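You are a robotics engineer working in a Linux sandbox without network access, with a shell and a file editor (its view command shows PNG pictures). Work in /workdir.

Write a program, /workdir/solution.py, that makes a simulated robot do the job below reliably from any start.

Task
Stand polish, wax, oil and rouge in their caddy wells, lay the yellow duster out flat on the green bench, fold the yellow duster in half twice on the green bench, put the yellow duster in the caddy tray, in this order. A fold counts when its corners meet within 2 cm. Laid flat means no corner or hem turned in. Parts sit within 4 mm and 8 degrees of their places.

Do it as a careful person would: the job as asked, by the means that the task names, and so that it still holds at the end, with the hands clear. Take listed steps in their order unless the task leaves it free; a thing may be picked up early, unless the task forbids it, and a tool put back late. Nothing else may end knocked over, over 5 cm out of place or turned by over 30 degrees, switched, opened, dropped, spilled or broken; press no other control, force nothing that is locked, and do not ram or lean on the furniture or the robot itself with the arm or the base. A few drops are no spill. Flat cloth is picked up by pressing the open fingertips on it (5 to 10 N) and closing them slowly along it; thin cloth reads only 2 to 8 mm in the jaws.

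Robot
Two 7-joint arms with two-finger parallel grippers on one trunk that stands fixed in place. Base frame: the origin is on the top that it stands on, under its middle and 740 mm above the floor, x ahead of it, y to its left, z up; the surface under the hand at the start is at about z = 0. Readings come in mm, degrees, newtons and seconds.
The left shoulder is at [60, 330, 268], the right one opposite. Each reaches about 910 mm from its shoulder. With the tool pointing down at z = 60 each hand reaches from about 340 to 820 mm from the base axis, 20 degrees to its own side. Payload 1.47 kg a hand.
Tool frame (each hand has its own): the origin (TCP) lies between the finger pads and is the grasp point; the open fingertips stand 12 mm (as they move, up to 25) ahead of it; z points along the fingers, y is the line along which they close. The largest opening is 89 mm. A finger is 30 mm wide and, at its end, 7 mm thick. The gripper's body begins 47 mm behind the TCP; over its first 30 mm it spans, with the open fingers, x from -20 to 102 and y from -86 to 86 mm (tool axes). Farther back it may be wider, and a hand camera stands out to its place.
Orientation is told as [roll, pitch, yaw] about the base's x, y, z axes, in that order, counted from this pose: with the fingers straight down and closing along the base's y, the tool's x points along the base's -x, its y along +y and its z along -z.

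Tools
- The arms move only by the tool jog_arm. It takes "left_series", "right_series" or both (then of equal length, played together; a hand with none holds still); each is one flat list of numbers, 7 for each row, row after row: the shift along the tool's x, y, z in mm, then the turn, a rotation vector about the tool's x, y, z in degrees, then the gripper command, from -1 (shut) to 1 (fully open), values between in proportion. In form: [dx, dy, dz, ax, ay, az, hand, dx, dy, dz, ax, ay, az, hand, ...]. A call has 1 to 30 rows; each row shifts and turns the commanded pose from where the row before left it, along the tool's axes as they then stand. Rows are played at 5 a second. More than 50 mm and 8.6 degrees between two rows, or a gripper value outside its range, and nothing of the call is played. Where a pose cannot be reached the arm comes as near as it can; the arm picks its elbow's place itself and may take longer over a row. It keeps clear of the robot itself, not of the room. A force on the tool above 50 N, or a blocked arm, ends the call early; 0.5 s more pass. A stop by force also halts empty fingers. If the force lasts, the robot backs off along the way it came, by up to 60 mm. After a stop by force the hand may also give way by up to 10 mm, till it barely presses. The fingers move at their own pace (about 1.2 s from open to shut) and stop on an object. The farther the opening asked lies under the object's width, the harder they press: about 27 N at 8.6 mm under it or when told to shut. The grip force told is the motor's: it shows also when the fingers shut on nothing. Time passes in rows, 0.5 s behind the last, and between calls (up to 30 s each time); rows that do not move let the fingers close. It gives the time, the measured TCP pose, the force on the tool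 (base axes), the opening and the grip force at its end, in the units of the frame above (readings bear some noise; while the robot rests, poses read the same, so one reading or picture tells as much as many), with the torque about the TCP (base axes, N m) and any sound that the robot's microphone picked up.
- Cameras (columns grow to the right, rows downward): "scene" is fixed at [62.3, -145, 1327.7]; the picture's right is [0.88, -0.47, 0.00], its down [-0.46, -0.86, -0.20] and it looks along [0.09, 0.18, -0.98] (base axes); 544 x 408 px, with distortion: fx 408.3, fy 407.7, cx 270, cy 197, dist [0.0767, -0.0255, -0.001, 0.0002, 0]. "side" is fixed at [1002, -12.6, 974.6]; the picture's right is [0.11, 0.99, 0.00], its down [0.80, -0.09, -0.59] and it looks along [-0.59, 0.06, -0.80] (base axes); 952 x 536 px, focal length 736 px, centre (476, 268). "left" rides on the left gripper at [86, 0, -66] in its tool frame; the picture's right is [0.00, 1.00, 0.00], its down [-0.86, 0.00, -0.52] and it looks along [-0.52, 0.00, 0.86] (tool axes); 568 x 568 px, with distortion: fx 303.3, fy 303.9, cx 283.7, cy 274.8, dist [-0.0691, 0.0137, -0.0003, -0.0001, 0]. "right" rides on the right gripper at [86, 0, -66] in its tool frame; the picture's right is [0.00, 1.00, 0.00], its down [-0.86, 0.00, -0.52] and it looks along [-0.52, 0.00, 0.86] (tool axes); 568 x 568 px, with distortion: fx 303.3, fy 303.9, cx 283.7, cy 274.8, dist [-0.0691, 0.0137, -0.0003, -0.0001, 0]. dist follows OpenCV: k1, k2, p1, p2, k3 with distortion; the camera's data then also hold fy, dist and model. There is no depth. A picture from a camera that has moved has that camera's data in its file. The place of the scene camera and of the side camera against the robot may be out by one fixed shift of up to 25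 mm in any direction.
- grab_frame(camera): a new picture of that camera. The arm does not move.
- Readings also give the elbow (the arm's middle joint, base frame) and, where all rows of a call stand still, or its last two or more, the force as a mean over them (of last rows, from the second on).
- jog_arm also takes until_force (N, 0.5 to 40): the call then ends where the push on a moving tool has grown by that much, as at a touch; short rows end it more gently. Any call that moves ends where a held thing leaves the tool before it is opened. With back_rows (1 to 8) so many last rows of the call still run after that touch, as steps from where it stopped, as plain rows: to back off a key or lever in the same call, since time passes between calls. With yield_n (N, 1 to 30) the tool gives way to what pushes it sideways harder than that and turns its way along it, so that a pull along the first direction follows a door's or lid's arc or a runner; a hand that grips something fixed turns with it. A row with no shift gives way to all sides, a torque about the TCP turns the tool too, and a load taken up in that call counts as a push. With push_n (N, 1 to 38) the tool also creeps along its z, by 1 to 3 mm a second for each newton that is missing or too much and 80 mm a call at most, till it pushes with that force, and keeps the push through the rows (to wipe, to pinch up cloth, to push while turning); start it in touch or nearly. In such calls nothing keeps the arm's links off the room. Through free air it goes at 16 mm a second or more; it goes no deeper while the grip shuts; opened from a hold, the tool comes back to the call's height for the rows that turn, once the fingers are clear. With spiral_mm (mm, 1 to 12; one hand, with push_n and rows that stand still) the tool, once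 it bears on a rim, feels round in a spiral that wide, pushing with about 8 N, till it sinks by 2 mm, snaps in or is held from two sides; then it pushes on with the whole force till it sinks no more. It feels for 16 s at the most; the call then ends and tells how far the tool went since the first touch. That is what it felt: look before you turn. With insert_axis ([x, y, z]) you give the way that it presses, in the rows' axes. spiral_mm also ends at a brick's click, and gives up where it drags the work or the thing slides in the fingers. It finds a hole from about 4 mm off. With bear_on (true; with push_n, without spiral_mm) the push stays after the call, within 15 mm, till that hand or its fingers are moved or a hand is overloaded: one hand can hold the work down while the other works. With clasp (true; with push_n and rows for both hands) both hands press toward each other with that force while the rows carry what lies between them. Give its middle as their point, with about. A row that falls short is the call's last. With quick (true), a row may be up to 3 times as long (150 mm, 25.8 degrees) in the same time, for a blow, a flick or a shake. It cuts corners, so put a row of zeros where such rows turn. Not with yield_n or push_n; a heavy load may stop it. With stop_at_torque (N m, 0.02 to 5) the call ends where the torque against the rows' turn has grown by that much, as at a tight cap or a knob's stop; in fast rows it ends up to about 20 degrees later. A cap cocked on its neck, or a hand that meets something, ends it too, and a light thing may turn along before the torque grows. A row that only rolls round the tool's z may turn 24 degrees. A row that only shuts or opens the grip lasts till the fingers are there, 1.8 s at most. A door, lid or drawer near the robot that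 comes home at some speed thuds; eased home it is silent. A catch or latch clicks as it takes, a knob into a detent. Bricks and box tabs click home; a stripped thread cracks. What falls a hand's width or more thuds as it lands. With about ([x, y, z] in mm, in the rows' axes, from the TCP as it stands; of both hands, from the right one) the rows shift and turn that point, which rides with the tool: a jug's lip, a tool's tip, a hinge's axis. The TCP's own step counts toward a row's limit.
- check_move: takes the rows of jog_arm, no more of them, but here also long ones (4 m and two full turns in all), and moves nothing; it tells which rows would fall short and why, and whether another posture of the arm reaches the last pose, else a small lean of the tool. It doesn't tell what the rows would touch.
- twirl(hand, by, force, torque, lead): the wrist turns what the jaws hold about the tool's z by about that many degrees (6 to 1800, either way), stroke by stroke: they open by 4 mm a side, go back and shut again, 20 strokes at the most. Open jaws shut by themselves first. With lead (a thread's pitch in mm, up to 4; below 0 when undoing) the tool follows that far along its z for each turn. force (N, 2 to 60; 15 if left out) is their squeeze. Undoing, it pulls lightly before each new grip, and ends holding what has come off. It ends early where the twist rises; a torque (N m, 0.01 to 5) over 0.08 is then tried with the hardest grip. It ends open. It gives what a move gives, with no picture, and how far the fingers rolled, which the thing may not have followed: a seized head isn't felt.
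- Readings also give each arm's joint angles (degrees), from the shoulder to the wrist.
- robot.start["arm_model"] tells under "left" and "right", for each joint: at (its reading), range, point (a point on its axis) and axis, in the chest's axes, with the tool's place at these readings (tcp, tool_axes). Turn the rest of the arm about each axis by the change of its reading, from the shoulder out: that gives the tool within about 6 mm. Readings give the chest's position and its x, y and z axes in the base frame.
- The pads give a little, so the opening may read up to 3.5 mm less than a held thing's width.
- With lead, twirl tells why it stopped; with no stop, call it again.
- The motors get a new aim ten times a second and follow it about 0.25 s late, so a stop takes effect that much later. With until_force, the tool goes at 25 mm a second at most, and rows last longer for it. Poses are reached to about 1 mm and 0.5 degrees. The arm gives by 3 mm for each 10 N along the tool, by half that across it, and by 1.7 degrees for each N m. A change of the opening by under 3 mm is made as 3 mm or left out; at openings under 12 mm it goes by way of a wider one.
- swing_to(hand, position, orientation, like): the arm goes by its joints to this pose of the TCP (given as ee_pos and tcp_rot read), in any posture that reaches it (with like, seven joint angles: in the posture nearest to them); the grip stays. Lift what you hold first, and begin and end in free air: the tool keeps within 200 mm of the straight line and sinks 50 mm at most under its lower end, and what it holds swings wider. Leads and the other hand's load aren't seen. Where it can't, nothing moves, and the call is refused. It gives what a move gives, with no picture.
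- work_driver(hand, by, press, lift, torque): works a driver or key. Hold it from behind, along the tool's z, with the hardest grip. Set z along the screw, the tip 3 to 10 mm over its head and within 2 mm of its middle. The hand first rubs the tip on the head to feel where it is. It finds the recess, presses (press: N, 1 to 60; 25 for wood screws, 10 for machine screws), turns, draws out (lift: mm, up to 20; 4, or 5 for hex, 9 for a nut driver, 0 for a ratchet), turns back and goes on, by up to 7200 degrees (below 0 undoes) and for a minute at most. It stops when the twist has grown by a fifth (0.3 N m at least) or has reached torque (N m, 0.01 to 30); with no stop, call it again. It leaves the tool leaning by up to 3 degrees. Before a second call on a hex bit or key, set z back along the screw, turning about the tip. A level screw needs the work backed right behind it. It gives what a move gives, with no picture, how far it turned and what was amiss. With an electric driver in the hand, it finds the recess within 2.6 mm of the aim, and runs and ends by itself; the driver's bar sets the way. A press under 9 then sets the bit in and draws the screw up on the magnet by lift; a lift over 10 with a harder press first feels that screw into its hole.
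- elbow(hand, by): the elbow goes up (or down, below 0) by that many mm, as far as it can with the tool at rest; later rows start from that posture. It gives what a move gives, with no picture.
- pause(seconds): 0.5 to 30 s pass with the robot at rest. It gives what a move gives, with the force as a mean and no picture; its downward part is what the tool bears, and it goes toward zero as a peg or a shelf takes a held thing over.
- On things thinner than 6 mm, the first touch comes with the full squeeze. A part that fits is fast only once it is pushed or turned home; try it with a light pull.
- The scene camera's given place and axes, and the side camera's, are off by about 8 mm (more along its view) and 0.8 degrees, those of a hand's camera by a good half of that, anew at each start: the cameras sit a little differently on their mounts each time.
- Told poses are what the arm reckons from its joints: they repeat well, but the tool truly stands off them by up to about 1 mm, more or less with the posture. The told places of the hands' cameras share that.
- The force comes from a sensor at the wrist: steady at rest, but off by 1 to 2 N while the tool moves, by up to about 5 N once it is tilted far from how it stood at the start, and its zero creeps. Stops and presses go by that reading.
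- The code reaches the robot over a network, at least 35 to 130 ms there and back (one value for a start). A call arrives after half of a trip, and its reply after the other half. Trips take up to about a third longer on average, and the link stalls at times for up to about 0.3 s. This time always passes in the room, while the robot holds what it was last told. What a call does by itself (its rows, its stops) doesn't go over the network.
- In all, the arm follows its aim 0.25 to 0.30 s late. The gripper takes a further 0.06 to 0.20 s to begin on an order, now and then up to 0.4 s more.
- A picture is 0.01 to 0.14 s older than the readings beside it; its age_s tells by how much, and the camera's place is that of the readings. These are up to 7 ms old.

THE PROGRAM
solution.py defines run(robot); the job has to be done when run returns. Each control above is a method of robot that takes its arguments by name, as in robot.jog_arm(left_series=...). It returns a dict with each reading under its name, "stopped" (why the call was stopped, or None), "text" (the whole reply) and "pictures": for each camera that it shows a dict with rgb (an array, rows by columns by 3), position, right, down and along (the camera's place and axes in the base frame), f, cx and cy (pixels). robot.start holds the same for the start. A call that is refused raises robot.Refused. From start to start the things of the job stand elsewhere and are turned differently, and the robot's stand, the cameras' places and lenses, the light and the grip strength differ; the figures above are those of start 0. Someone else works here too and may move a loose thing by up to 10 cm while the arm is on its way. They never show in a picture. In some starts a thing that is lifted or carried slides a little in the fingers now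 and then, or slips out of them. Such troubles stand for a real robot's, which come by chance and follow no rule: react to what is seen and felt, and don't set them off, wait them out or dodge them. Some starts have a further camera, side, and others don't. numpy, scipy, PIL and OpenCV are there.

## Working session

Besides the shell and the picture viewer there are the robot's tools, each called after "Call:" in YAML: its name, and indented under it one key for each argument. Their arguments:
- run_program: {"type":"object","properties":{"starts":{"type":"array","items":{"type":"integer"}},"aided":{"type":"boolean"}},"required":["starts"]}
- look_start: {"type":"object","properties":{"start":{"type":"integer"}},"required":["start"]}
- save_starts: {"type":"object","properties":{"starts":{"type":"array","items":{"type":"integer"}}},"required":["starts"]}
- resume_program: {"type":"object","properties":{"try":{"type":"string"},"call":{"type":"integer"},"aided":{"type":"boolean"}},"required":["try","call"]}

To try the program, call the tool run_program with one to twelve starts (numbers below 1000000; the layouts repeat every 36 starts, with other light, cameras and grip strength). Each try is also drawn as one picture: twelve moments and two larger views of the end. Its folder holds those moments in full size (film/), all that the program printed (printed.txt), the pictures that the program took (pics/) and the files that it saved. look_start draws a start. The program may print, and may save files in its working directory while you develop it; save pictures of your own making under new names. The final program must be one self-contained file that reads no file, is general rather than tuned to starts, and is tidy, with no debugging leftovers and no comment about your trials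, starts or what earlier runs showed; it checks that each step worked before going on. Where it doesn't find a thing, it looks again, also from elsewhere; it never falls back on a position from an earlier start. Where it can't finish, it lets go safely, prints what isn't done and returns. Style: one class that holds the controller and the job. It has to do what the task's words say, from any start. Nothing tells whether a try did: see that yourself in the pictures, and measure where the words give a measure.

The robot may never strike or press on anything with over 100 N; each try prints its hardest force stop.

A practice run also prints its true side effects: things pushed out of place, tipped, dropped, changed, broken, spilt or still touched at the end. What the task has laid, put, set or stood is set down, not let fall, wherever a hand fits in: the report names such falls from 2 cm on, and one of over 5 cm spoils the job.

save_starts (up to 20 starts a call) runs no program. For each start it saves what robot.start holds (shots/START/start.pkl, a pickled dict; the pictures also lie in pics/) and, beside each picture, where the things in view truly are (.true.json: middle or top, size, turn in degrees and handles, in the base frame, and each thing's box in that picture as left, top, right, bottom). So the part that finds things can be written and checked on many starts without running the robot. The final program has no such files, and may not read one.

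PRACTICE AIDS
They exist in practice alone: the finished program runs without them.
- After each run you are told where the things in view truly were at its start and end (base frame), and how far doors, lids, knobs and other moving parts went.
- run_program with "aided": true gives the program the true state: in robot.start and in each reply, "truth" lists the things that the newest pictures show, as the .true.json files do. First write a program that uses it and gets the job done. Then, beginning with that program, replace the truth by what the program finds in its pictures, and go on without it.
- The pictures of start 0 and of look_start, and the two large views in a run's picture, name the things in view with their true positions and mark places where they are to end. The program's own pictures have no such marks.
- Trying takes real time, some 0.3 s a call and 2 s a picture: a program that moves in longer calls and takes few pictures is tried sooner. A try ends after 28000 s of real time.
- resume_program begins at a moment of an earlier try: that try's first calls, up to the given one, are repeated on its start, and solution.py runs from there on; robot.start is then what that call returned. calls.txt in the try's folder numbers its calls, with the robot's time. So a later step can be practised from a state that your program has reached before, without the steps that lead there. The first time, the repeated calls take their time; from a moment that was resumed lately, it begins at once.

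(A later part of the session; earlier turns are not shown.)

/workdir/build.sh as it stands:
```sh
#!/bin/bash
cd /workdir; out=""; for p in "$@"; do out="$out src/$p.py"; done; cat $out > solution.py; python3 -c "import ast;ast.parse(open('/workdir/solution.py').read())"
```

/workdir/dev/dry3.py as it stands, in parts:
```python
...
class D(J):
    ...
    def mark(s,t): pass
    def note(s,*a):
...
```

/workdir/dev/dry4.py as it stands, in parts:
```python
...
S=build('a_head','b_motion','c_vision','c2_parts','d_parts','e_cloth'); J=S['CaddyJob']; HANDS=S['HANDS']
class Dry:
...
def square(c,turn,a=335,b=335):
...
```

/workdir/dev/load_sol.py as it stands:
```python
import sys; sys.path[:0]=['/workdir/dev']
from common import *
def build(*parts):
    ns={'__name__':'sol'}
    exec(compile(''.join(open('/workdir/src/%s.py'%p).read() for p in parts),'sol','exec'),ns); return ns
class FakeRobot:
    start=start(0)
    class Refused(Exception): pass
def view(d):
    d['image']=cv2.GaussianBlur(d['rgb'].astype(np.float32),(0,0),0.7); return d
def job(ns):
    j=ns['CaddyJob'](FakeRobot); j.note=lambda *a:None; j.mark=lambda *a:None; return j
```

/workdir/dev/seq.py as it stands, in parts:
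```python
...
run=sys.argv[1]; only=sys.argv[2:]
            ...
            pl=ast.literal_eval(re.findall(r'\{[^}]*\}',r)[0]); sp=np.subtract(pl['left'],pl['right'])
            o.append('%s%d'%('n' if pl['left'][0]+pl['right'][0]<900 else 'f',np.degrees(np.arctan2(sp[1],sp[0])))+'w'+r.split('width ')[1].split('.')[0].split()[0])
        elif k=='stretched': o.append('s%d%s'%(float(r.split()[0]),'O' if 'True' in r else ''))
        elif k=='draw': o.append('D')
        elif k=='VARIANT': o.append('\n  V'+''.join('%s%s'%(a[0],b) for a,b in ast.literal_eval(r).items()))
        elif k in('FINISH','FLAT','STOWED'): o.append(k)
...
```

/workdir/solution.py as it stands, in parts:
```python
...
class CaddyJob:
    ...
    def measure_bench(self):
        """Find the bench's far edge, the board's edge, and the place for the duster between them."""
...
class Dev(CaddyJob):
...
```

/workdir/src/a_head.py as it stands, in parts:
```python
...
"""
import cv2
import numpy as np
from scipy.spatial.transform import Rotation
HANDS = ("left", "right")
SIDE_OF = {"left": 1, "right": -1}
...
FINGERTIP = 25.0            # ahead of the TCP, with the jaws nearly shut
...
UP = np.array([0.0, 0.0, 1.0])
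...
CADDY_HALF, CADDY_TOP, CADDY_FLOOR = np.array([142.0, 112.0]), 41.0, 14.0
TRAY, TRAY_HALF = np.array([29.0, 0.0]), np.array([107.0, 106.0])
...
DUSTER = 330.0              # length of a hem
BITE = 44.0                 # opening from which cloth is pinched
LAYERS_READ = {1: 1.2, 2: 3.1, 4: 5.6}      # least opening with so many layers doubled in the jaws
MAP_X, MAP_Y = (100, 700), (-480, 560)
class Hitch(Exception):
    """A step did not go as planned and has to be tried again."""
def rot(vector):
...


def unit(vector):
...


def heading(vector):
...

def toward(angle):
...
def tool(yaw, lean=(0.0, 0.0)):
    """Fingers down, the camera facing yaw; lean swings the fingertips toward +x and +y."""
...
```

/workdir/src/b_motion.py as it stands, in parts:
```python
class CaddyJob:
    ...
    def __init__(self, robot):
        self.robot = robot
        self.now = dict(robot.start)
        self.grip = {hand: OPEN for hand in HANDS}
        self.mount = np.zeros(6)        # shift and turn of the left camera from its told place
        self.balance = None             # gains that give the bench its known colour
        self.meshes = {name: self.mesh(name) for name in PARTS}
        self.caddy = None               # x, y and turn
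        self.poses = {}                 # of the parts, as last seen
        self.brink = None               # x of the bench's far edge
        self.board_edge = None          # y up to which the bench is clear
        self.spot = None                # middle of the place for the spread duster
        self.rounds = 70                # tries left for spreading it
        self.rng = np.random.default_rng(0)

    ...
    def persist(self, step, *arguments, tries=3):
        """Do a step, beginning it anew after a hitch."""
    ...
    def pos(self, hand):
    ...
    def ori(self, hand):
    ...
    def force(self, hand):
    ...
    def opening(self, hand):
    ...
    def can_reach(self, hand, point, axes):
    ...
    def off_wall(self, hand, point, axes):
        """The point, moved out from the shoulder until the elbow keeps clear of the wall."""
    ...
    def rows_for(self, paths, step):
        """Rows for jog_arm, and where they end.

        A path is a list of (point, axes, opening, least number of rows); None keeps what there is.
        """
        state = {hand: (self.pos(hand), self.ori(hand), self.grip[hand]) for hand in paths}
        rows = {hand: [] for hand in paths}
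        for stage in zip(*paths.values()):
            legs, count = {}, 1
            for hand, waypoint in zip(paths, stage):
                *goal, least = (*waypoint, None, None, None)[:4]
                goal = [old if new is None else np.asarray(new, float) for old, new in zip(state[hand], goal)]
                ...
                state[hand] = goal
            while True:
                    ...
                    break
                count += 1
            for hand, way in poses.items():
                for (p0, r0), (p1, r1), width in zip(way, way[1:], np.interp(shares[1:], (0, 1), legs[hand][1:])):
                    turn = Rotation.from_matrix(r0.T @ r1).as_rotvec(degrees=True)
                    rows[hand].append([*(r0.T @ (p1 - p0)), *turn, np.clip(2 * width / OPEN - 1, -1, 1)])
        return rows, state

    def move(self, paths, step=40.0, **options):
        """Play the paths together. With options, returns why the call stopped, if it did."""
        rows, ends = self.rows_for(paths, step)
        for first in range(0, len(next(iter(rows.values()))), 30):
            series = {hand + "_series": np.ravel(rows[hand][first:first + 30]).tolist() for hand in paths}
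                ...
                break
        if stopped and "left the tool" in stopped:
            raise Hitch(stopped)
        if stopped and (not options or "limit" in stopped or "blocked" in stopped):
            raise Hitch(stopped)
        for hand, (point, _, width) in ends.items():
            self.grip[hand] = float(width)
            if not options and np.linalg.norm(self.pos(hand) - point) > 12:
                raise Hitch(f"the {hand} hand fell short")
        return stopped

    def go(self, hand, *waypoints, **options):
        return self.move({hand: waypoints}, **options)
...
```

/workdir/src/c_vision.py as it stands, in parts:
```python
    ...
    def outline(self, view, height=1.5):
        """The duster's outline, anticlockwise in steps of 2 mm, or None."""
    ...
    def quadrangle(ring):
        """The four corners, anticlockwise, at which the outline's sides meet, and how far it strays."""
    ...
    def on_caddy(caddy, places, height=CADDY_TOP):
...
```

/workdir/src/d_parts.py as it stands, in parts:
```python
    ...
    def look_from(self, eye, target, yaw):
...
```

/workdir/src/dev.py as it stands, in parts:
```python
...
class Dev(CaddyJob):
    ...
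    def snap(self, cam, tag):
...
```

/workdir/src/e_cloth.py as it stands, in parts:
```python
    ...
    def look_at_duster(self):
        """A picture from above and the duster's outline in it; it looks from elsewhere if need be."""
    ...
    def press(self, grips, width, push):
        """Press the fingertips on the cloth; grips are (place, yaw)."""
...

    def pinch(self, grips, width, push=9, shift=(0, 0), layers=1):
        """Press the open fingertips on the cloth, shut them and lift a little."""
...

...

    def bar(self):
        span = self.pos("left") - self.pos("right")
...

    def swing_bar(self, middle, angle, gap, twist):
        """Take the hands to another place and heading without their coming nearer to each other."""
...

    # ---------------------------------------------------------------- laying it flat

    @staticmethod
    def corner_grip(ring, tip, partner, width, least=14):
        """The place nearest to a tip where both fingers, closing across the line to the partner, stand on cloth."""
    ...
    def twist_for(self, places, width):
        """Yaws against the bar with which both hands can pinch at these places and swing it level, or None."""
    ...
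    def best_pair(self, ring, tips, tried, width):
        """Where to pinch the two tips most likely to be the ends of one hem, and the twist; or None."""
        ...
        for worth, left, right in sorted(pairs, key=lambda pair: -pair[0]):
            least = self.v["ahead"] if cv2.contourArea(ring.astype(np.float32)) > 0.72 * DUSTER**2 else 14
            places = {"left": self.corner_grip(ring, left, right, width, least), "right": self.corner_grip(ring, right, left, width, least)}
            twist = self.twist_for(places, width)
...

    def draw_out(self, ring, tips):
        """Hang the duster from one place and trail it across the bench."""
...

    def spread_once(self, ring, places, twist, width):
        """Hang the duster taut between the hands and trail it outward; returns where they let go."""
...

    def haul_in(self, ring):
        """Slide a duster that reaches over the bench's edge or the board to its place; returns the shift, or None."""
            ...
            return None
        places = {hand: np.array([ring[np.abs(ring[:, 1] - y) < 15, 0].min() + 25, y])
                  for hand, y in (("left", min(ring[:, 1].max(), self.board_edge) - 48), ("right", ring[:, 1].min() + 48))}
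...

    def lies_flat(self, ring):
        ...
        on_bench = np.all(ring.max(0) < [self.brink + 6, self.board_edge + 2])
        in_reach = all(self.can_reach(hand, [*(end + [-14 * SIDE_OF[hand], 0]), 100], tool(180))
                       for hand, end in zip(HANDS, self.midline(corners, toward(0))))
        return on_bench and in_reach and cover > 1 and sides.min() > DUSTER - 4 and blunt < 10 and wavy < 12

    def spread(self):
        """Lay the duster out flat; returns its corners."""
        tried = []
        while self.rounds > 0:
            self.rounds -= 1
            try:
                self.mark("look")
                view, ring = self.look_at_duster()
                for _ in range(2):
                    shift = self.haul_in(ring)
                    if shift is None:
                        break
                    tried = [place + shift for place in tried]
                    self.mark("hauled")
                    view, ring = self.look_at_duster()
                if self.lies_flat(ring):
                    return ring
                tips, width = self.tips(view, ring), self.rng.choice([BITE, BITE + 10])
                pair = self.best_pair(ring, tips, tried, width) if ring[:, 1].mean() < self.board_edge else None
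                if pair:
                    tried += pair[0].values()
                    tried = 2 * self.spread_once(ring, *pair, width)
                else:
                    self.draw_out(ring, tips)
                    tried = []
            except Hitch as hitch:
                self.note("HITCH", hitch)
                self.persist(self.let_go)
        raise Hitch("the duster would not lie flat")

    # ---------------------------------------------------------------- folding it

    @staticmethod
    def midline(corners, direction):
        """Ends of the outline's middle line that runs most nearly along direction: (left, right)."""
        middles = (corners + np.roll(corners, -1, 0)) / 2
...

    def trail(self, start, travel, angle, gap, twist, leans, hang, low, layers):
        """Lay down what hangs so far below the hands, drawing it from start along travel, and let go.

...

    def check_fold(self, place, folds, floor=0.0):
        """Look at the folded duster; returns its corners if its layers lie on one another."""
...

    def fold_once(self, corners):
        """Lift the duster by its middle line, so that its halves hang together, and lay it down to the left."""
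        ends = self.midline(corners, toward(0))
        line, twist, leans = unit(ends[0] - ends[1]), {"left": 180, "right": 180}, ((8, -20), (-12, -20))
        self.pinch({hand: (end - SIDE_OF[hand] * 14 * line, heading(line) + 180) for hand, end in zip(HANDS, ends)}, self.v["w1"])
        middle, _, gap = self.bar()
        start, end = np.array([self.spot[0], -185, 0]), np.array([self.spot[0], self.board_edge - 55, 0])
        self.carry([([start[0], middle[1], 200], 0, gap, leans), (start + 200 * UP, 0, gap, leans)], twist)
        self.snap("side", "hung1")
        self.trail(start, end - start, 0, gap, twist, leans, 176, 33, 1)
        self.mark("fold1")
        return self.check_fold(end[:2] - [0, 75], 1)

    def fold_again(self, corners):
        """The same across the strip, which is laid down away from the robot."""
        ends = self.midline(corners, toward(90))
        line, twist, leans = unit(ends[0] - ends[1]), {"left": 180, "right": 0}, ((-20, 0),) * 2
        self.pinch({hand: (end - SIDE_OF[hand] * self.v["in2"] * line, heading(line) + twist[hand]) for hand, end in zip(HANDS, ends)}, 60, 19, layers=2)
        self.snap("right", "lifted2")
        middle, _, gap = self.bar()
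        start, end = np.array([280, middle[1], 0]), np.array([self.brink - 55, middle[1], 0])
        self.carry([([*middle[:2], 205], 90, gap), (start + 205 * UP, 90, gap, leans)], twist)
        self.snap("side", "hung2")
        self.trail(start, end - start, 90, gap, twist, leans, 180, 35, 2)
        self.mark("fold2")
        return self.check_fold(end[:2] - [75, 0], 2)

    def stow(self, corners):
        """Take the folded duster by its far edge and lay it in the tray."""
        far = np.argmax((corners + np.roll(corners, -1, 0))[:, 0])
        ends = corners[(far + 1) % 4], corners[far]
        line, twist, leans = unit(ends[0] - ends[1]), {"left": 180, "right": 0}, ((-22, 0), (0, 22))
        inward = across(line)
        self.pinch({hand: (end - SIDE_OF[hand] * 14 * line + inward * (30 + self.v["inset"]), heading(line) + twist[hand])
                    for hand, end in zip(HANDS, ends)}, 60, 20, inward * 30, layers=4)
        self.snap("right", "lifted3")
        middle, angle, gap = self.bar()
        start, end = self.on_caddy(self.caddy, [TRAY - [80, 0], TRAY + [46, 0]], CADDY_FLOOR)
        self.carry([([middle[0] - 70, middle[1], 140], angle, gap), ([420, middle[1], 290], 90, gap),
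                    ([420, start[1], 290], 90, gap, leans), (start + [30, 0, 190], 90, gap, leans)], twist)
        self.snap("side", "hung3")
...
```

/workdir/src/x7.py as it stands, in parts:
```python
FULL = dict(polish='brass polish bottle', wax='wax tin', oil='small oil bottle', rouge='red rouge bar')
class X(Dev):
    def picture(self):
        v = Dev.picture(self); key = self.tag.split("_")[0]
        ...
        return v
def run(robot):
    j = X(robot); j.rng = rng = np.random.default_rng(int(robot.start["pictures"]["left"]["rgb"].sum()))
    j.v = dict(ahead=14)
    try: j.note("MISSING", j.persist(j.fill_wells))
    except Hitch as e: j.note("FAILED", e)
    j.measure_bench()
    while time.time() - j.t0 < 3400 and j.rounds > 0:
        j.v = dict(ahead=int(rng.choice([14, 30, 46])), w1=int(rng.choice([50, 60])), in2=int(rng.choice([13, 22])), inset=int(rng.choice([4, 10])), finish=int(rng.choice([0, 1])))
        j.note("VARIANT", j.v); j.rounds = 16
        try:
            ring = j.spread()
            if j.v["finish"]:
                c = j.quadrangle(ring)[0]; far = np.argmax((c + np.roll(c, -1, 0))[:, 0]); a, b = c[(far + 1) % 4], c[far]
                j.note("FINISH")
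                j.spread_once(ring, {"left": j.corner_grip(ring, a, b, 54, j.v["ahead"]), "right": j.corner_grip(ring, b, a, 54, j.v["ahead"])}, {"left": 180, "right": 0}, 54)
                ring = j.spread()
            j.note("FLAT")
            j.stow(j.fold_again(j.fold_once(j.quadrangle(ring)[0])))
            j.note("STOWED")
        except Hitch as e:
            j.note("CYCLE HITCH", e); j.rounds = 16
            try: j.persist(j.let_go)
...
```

View /workdir/viz/a.png

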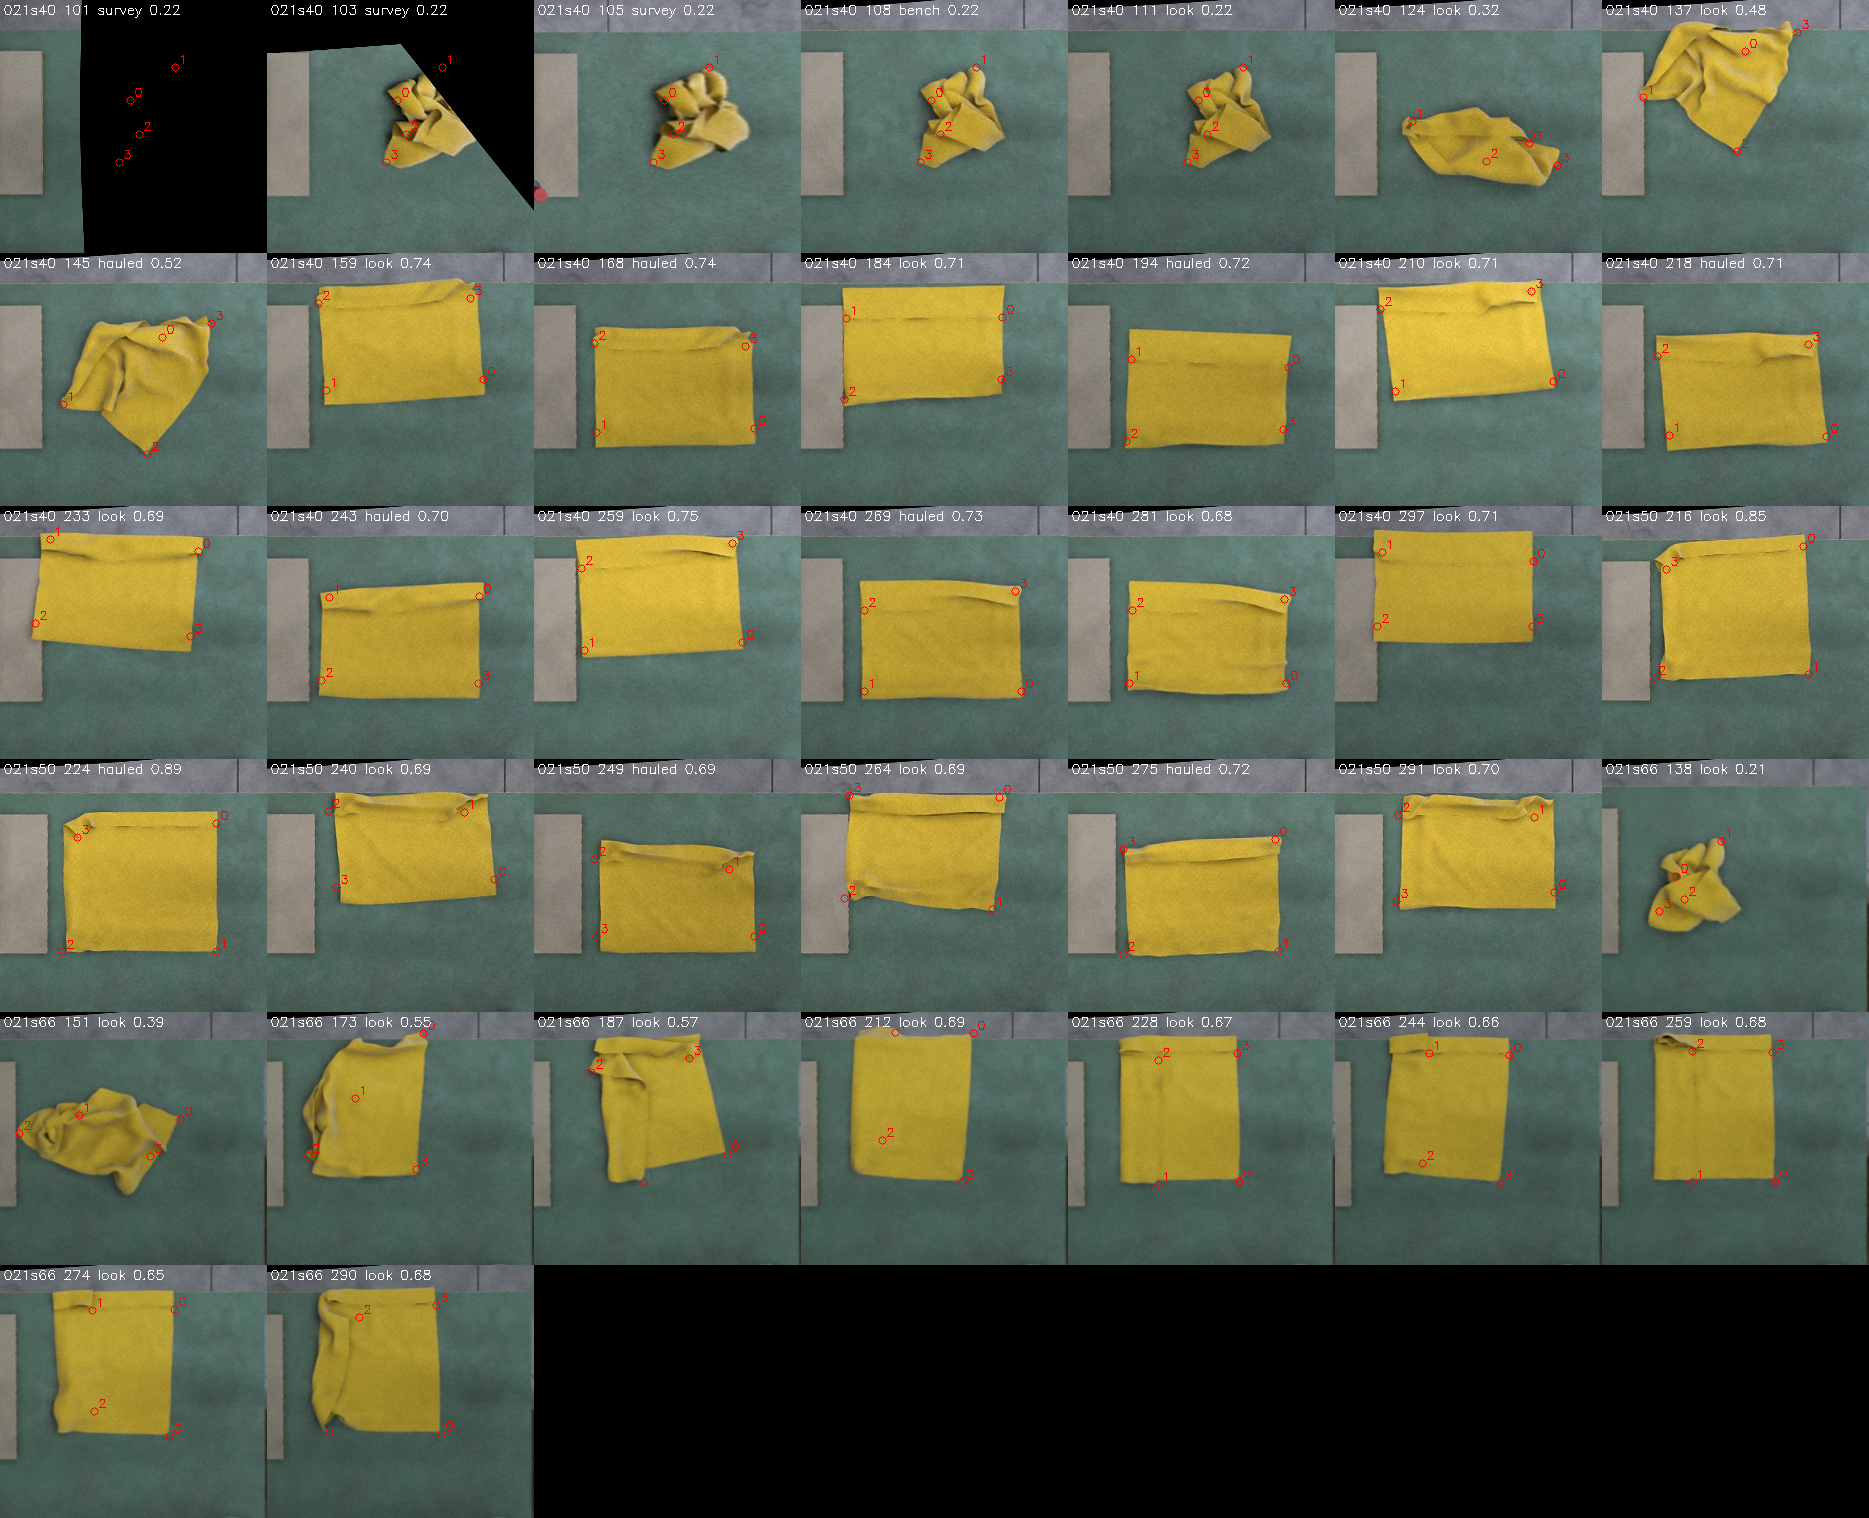

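```bash
cd /workdir; cp src/e_cloth.py exp/e_cloth_021.py; cp src/b_motion.py exp/b_motion_021.py
python3 - <<'E'
import re
p='/workdir/src/b_motion.py'; s=open(p).read()
s=s.replace('''        """Rows for jog_arm, and where they end.
''','''        """Rows for jog_arm, the waypoint that each leads to, and where they end.
''')
s=s.replace('''        rows = {hand: [] for hand in paths}
        for stage in zip(*paths.values()):
''','''        rows, leads = {hand: [] for hand in paths}, []
        for index, stage in enumerate(zip(*paths.values())):
''')
s=s.replace('''                count += 1
            for hand, way in poses.items():''','''                count += 1
            leads += [index] * count
            for hand, way in poses.items():''')
s=s.replace("        return rows, state\n","        return rows, leads, state\n")
s=s.replace('''        rows, ends = self.rows_for(paths, step)
        for first in range(0, len(next(iter(rows.values()))), 30):''','''        rows, leads, ends = self.rows_for(paths, step)
        for first in range(0, len(leads), 30):''')
s=s.replace('''        if stopped and "left the tool" in stopped:
            raise Hitch(stopped)
        if stopped and (not options or "limit" in stopped or "blocked" in stopped):
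''','''        if stopped and "left the tool" in stopped:
            # Cloth that only settles in the jaws is told of in the same words.
            pinching = [hand for hand in paths if self.grip[hand] == 0]
            if not pinching or not all(map(self.has_cloth, pinching)):
                raise Hitch(stopped)
            row = re.search(r"row (\\d+)", stopped)
            index = leads[min(first + (int(row[1]) - 1 if row else 30), len(leads) - 1)]
            self.note("settled", stopped[:40], [self.opening(hand) for hand in paths])
            return self.move({hand: path[index:] for hand, path in paths.items()}, step, **options)
        if stopped and (not options or "limit" in stopped or "blocked" in stopped):
''')
s=s.replace('''    @staticmethod
    def split(axes):''','''    def has_cloth(self, hand, layers=1):
        return self.grip[hand] == 0 and LAYERS_READ[layers] < self.opening(hand) < 20

    @staticmethod
    def split(axes):''')
open(p,'w').write(s)
p='/workdir/src/a_head.py'; s=open(p).read()
s=s.replace("import cv2\n","import re\n\nimport cv2\n").replace("{1: 1.2, 2: 3.1, 4: 5.6}","{1: 1.0, 2: 2.9, 4: 4.2}")
open(p,'w').write(s)

p='/workdir/src/e_cloth.py'; s=open(p).read()
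a=s.index("    def pinch("); b=s.index("    def bar(")
s=s[:a]+'''    def pinch(self, grips, width, push=9, shift=(0, 0), layers=1, ease=0):
        """Press the open fingertips on the cloth, shut them and lift a little.

        With ease they stop pressing at that opening, once a ridge stands between them.
        """
        self.press(grips, width, push)
        if self.move({hand: [(self.pos(hand) + [*shift, 0], None, ease, 6), (None, None, None, 3)] for hand in grips}, push_n=push):
            self.move({hand: [(None, None, ease, 5)] for hand in grips}, push_n=push)
        if ease:
            self.note("eased", [(hand, self.pos(hand), self.force(hand), self.opening(hand)) for hand in grips])
            self.snap("left", "eased")
            self.move({hand: [(self.pos(hand) + 3 * UP, None, None, 2), (None, None, 0, 4), (None, None, None, 3)] for hand in grips}, yield_n=30)
        self.note("pinched", [(hand, self.pos(hand), self.force(hand), self.opening(hand)) for hand in grips])
        self.check_hold(grips, layers)
        self.move({hand: [(self.pos(hand) + 35 * UP,)] for hand in grips}, yield_n=30)
        self.note("lifted", [self.opening(hand) for hand in grips])
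        self.check_hold(grips, layers)

    def check_hold(self, hands, layers=1):
        for hand in hands:
            if not self.has_cloth(hand, layers):
                raise Hitch(f"the {hand} hand has no proper hold of the duster")

    def let_go(self):
        """Set down whatever cloth the hands have, well on the bench, and take them up."""
        holding = [hand for hand in HANDS if self.has_cloth(hand)]
        self.grip.update({hand: 2.0 for hand in HANDS if self.grip[hand] == 0 and hand not in holding})
        if holding:
            middle = np.mean([self.pos(hand) for hand in holding], 0)
            shift = np.array([min(420 - middle[0], 0), 0, 0]) * (middle[2] > 80 or self.overboard)
            heights = [330] * self.overboard + [min(middle[2], 150)]
            self.move({hand: [(self.off_wall(hand, [*(self.pos(hand) + shift)[:2], z], self.ori(hand)),) for z in heights] for hand in holding})
            self.move({hand: [([*self.pos(hand)[:2], FINGERTIP + 16],)] for hand in holding}, step=5, until_force=5)
        self.overboard = False
        self.grip.update({hand: max(self.grip[hand], 2.0) for hand in HANDS})
        self.move({hand: [(None, None, 50, 4)] for hand in HANDS}, yield_n=30)
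        self.move({hand: [(self.off_wall(hand, [*self.pos(hand)[:2], max(self.pos(hand)[2], 170)], self.ori(hand)),)] for hand in HANDS},
                  yield_n=30)

    def carry(self, stages, twist, step=25.0):
        """Move the hands as the ends of a bar.

        A stage is (middle, heading from the right hand to the left, gap, lean toward +x, opening, rows);
        twist is each hand's yaw against the bar.
        """
        paths = {hand: [] for hand in twist}
        for stage in stages:
            middle, angle, gap, lean, width, rows = (*stage, None, None, None)[:6]
            for hand in twist:
                point = middle + np.r_[toward(angle), 0] * SIDE_OF[hand] * gap / 2
                paths[hand].append((point, tool(angle + twist[hand], (lean or 0, 0)), width, rows))
        self.move(paths, step=step)

'''+s[b:]
a=s.index("    # ---------------------------------------------------------------- laying it flat")
s=s[:a]+'''    def draw_in(self, y, gap, twist, hang, end, lean, layers=1):
        """Let down beyond the bench's edge what hangs so far below the hands, and draw it in up to end.

        The edge strokes the hems straight, where landing end on could turn them under.
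        """
        out, slant = self.brink + 26, 0.1 * hang
        self.check_hold(twist, layers)
        self.overboard = True
        self.carry([([out, y, hang + 22], 90, gap, slant), ([out, y, hang + 22], 90, gap, slant, None, 3)], twist)
        self.snap("side", "hung")
        self.carry([([out, y, 80], 90, gap, 18), ([out - 60, y, 55], 90, gap, 18), ([end, y, 38], 90, gap, lean)], twist)
        self.check_hold(twist, layers)
        self.overboard = False

'''+s[a:]
a=s.index("    def spread_once("); b=s.index("    def haul_in(")
s=s[:a]+'''    def hang_taut(self, places, twist, width):
        """Pinch the duster at both places, lift it and stretch it; returns the gap between the hands."""
        angle = heading(places["left"] - places["right"])
        self.pinch({hand: (places[hand], angle + twist[hand]) for hand in HANDS}, width)
        self.swing_bar(np.array([self.spot[0] - 30, self.spot[1], 370]), 90, max(self.bar()[2] - 10, 150), twist)
        self.check_hold(HANDS)
        gap = self.bar()[2]
        self.move({hand: [(self.pos(hand) + [0, SIDE_OF[hand] * max(380 - gap, 2) / 2, 0],)] for hand in HANDS}, step=5, until_force=2.5)
        self.check_hold(HANDS)
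        return self.bar()[2] - 6

    def lay_outward(self, gap, twist, over):
        """Trail the hanging duster away from the robot; returns where the hands let go.

        With over they do so beyond the bench's edge, where the pinched rim falls open.
        """
        self.note("stretched", gap, "over", over, [self.opening(h) for h in HANDS])
        y = max(self.spot[1], gap / 2 - 252)
        start, end = (self.spot[0] - 165, self.brink + 22) if over else (self.spot[0] - 195, self.brink - 80)
        self.carry([([start, y, 350], 90, gap, -35), ([start, y, 345], 90, gap, -35, None, 4), ([start + 105, y, 290], 90, gap, -15),
                    ([end - 70, y, 75], 90, gap, 15), ([end, y, 38], 90, gap, 15)], twist)
        self.check_hold(HANDS)
        self.carry([([end + 18, y, 40], 90, gap, 15, 36, 4), ([end + 18, y, 40], 90, gap, 15, None, 2),
                    ([end + 30, y, 80], 90, gap, 15), ([end, y, 150], 90, gap, 15)], twist)
        return [np.array([end + 15, y + side * (gap / 2 + 15)]) for side in (1, -1)]

    def lay_inward(self, gap, twist):
        """Draw the hanging duster in over the bench's edge, and part the fingers on the pinched rim."""
        end, y = self.brink - 296, self.spot[1]
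        self.note("stretched", gap, "comb", self.v["rel"], [self.opening(h) for h in HANDS])
        self.draw_in(y, gap, twist, 310, end, 0)
        if self.v["rel"] == "press":
            self.move({hand: [(self.pos(hand) - 8 * UP,)] for hand in HANDS}, step=4, until_force=4)
            self.move({hand: [(None, None, None, 2), (self.pos(hand) + [8, 0, 0], None, 56, 7), (None, None, None, 2)] for hand in HANDS}, push_n=4)
            self.snap("left", "released")
            self.move({hand: [(self.pos(hand) + 50 * UP,)] for hand in HANDS}, yield_n=30)
        else:
            self.carry([([end, y, 50], 90, gap, 0), ([end - 12, y, 50], 90, gap, 0, 70, 4), ([end - 12, y, 50], 90, gap, 0, None, 3)], twist)
            self.snap("left", "released")
        self.carry([([end + 20, y, 150], 90, gap, 0)], twist)

    def by_hem(self, ring, width, may_turn_over):
        """Lift a duster that is nearly spread by one hem and lay it anew; returns which hem, or None.

        The near hem turns it over. The left hem gives it a quarter turn, so that each hem comes to trail in turn.
        """
        corners, _, wavy = self.quadrangle(ring)
        if wavy > 50 or cv2.contourArea(ring.astype(np.float32)) < 0.62 * DUSTER**2:
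            return None
        k = np.argmax((corners + np.roll(corners, -1, 0))[:, 1])
        hems = {"left": (corners[k], corners[k - 3]), "near": (corners[k - 3], corners[k - 2])}
        length = {name: np.linalg.norm(a - b) for name, (a, b) in hems.items()}
        name = "near" if may_turn_over and length["near"] > length["left"] + 20 else "left"
        least = self.v["ahead"] if length[name] > 270 else 14
        places = {hand: self.corner_grip(ring, *hems[name][::SIDE_OF[hand]], width, least) for hand in HANDS}
        twist = self.twist_for(places, width)
        if not twist:
            return None
        self.note("pair", name, places, twist, "width", width, "ahead", least, length)
        gap = self.hang_taut(places, twist, width)
        if name == "left":
            self.lay_inward(gap, twist)
        else:
            self.lay_outward(gap, twist, gap < 330)
        return name

'''+s[b:]
s=s.replace('''        places = {hand: np.array([ring[np.abs(ring[:, 1] - y) < 15, 0].min() + 25, y])''','''        if ring[:, 1].min() > self.board_edge - 280:
            return None
        places = {hand: np.array([ring[np.abs(ring[:, 1] - y) < 15, 0].min() + 25, y])''')
s=s.replace('''        in_reach = all(self.can_reach(hand, [*(end + [-14 * SIDE_OF[hand], 0]), 100], tool(180))
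                       for hand, end in zip(HANDS, self.midline(corners, toward(0))))
        return on_bench and in_reach and cover''','''        return on_bench and cover''')
s=s.replace('''            least = self.v["ahead"] if cv2.contourArea(ring.astype(np.float32)) > 0.72 * DUSTER**2 else 14
''','''            least = self.v["ahead0"] if np.linalg.norm(left - right) > 230 else 14
''')
a=s.index("    def spread(self)"); b=s.index("    # ---------------------------------------------------------------- folding it")
s=s[:a]+'''    def spread(self):
        """Lay the duster out flat; returns its outline."""
        tried, hem = [], None
        while self.rounds > 0:
            self.rounds -= 1
            try:
                self.mark("look")
                view, ring = self.look_at_duster()
                for _ in range(2):
                    shift = self.haul_in(ring)
                    if shift is None:
                        break
                    tried = [place + shift for place in tried]
                    self.mark("hauled")
                    view, ring = self.look_at_duster()
                if self.lies_flat(ring):
                    return ring
                width = self.rng.choice([BITE, BITE + 8])
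                hem = self.by_hem(ring, width, hem != "near")
                if hem:
                    continue
                tips = self.tips(view, ring)
                pair = self.best_pair(ring, tips, tried, width) if ring[:, 1].mean() < self.board_edge else None
                if pair:
                    tried += pair[0].values()
                    tried = 2 * self.lay_outward(self.hang_taut(*pair, width), pair[1], False)
                else:
                    self.draw_out(ring, tips)
                    tried = []
            except Hitch as hitch:
                self.note("HITCH", hitch)
                self.persist(self.let_go)
        raise Hitch("the duster would not lie flat")

'''+s[b:]
a=s.index("    def trail("); b=s.index("    def check_fold(")
s=s[:a]+'''    def lay_folded(self, y, gap, twist, layers):
        """Lay down the duster as it hangs from its middle line; returns where its middle should be."""
        end = self.brink - 185
        self.draw_in(y, gap, twist, 178, end, 20, layers)
        self.carry([([end - 10, y, 40], 90, gap, 20, 40, 4), ([end - 10, y, 40], 90, gap, 20, None, 2),
                    ([end - 10, y, 75], 90, gap, 20), ([end - 10, y, 130], 90, gap, 20)], twist)
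        return np.array([end + 60, y])

'''+s[b:]
a=s.index("    def fold_once(")
s=s[:a]+'''    def fold_once(self, corners):
        """Lift the duster by its middle line, so that its halves hang together, and lay it down."""
        ends = self.midline(corners, toward(90))
        line, twist = unit(ends[0] - ends[1]), {"left": 180, "right": 0}
        self.pinch({hand: (end - SIDE_OF[hand] * 14 * line, heading(line) + twist[hand]) for hand, end in zip(HANDS, ends)}, self.v["w1"])
        middle, angle, gap = self.bar()
        self.carry([([*middle[:2], 200], angle, gap)], twist)
        place = self.lay_folded(self.spot[1], gap, twist, 1)
        self.mark("fold1")
        return self.check_fold(place, 1)

    def fold_again(self, corners):
        """The same across the strip."""
        ends = self.midline(corners, toward(0))
        line, twist = unit(ends[0] - ends[1]), {"left": 180, "right": 0}
        width, ease, push, inset = self.v["f2"]
        if inset > 60:
            twist, grips = {"left": 180}, {"left": (ends[0] - inset * line, heading(line) + 180)}
        else:
            grips = {"left": (ends[0] - inset * line, heading(line) + 180), "right": (ends[1] + 16 * line, heading(line))}
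        self.pinch(grips, width, push, layers=2, ease=ease)
        self.snap("left", "lifted2")
        middle, gap, y = np.mean([self.pos(hand) for hand in grips], 0), self.bar()[2] * (len(grips) - 1), self.board_edge - 140
        self.carry([([*middle[:2], 200], heading(line), gap), ([480, y, 200], 90, gap)], twist)
        place = self.lay_folded(y, gap, twist, 2)
        self.mark("fold2")
        return self.check_fold(place, 2)

    def stow(self, corners):
        """Take the folded duster by its fold and draw it over the tray's wall."""
        near, far = self.midline(corners, toward(180))
        inward, (width, inset, draw, push) = unit(far - near), self.v["st"]
        self.pinch({"left": (near + inward * (inset + width / 2), heading(inward) + 270)}, width, push, inward * draw, layers=4)
        self.snap("left", "lifted3")
        axes = tool(180 + self.caddy[2])

        def at(y, z):
            return self.on_caddy(self.caddy, TRAY + [0, y], z)

        self.go("left", ([*self.pos("left")[:2], 175],), (at(-140, 170), axes), (at(-140, 165), None, None, 3), step=25)
        self.snap("side", "hung3")
        self.check_hold(["left"], 4)
        self.go("left", (at(-100, 160),), (at(-55, 135),), (at(-15, 90),), (at(28, 52),), step=18)
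        self.check_hold(["left"], 4)
        self.go("left", (at(34, 52), None, 56, 4), (None, None, None, 2), (at(34, 170),), step=25)
        self.mark("stowed")
        tray = self.on_caddy(self.caddy, TRAY)[:2]
        corners = self.check_fold(tray, 2, CADDY_FLOOR)
        if np.any(np.abs((corners - tray) @ rot([0, 0, self.caddy[2]])[:2, :2]) > TRAY_HALF + 4):
            raise Hitch("the duster is not within the tray")
'''
open(p,'w').write(s)
p='/workdir/src/b_motion.py'; s=open(p).read()
s=s.replace("        self.rng = np","        self.overboard = False          # whether it may hang over the bench's edge\n        self.rng = np")
open(p,'w').write(s)
E
cat > dev/dry6.py <<'E'
from dry4 import *
for edge in (120,70):
    r=Dry(); j=J(r); j.note=j.mark=j.snap=lambda *a:None; j.v=dict(ahead=46,ahead0=30,w1=50,rel='press',f2=(60,36,19,16),st=(52,6,26,20))
    j.caddy=np.array([400,edge+231,0.]); j.brink=598; j.board_edge=edge; j.spot=np.array([584,edge-35])-165
    j.poses={n:(j.on_caddy(j.caddy,S['WELLS'][n],14),np.eye(3)) for n in S['PARTS']}
    j.picture=lambda:None
    def cf(place,folds,floor=0.):
        j.look_from([place[0] - 20, place[1] + 20 * (folds == 1), floor + (440, 320)[folds - 1]], [*place, floor], 180)
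        return square(place,0,168,335 if folds==1 else 168)[0]
    j.check_fold=cf
    home=lambda: j.look_from([j.spot[0]-15,j.spot[1]+100,560],[j.spot[0]-15,j.spot[1],0],180)
    for turn in (0,8,-8):
        P,ring=square(j.spot,turn)
        r.tag='hem %d'%turn; home(); print(j.by_hem(ring,52,True))
        P2,ring2=square(j.spot,turn,260,335); r.tag='hemn %d'%turn; home(); print(j.by_hem(ring2,52,True))
        for f2 in ((60,36,19,16),(60,36,19,84)):
            j.v['f2']=f2
            r.tag='f1 %d'%turn; home(); c=j.fold_once(P); r.tag='f2'; c=j.fold_again(c); r.tag='stow'; j.stow(c)
    for k,v in r.warn.items(): print(k,len(v),v[0],max(v,key=lambda w:w[2]))
E
cd dev; python3 dry6.py
```

```text
left
near
left
near
left
near
left
near
left
near
left
near
```

```bash
cd /workdir; python3 - <<'E'
s=open('src/x7.py').read()
s=s[:s.index('def run(robot)')]
s=s.replace("class X(Dev):\n","""class TimeUp(Exception): pass
class X(Dev):
    limit = 2000
    def mark(self, tag):
        self.tag = tag
        if tag == "look" and time.time() - self.t0 > self.limit: raise TimeUp
    def lay_inward(self, gap, twist):
        self.v["rel"] = str(self.rng.choice(["press", "drop"])); Dev.lay_inward(self, gap, twist)
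""")
open('src/xb.py','w').write(s)
open('src/x8.py','w').write('''def run(robot):
    j = X(robot); j.rng = rng = np.random.default_rng(int(robot.start["pictures"]["left"]["rgb"].sum()))
    pick = lambda *a: a[rng.integers(len(a))]
    try: j.note("MISSING", j.persist(j.fill_wells))
    except Hitch as e: j.note("FAILED", e)
    j.measure_bench()
    try:
        while True:
            j.v = dict(ahead=44, ahead0=pick(14, 34), w1=52, rel="", f2=pick((60, 36, 19, 16), (54, 0, 19, 16), (60, 36, 19, 84)), st=pick((52, 6, 26, 20), (52, 6, 0, 20)))
            j.note("VARIANT", j.v); j.rounds = 30
            try:
                ring = j.spread()
                j.note("FLAT")
                j.stow(j.fold_again(j.fold_once(j.quadrangle(ring)[0])))
                j.note("STOWED")
            except Hitch as e:
                j.note("CYCLE HITCH", e)
                try: j.persist(j.let_go)
                except Hitch as e: j.note("FAILED", e); break
    except TimeUp: pass
''')
s=open('dev/seq.py').read()
s=s.replace("o.append('%s%d'%('n' if","o.append((r[:4].upper() if r[0] in 'ln' else '')+'%s%d'%('n' if")
s=s.replace("'O' if 'True' in r else ''","'O' if 'True' in r else 'Cp' if 'press' in r else 'Cd' if 'drop' in r else ''")
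s=s.replace("''.join('%s%s'%(a[0],b) for a,b in ast.literal_eval(r).items())","''.join('%s%s'%(a[0],b) for a,b in ast.literal_eval(r).items()).replace(' ','')")
open('dev/seq.py','w').write(s)
E
./build.sh a_head b_motion c_vision c2_parts d_parts e_cloth dev xb x8; python3 -m pyflakes solution.py 2>/dev/null | head; grep -n "spread_once\|self.trail" solution.py
```

```text
(no output)
```

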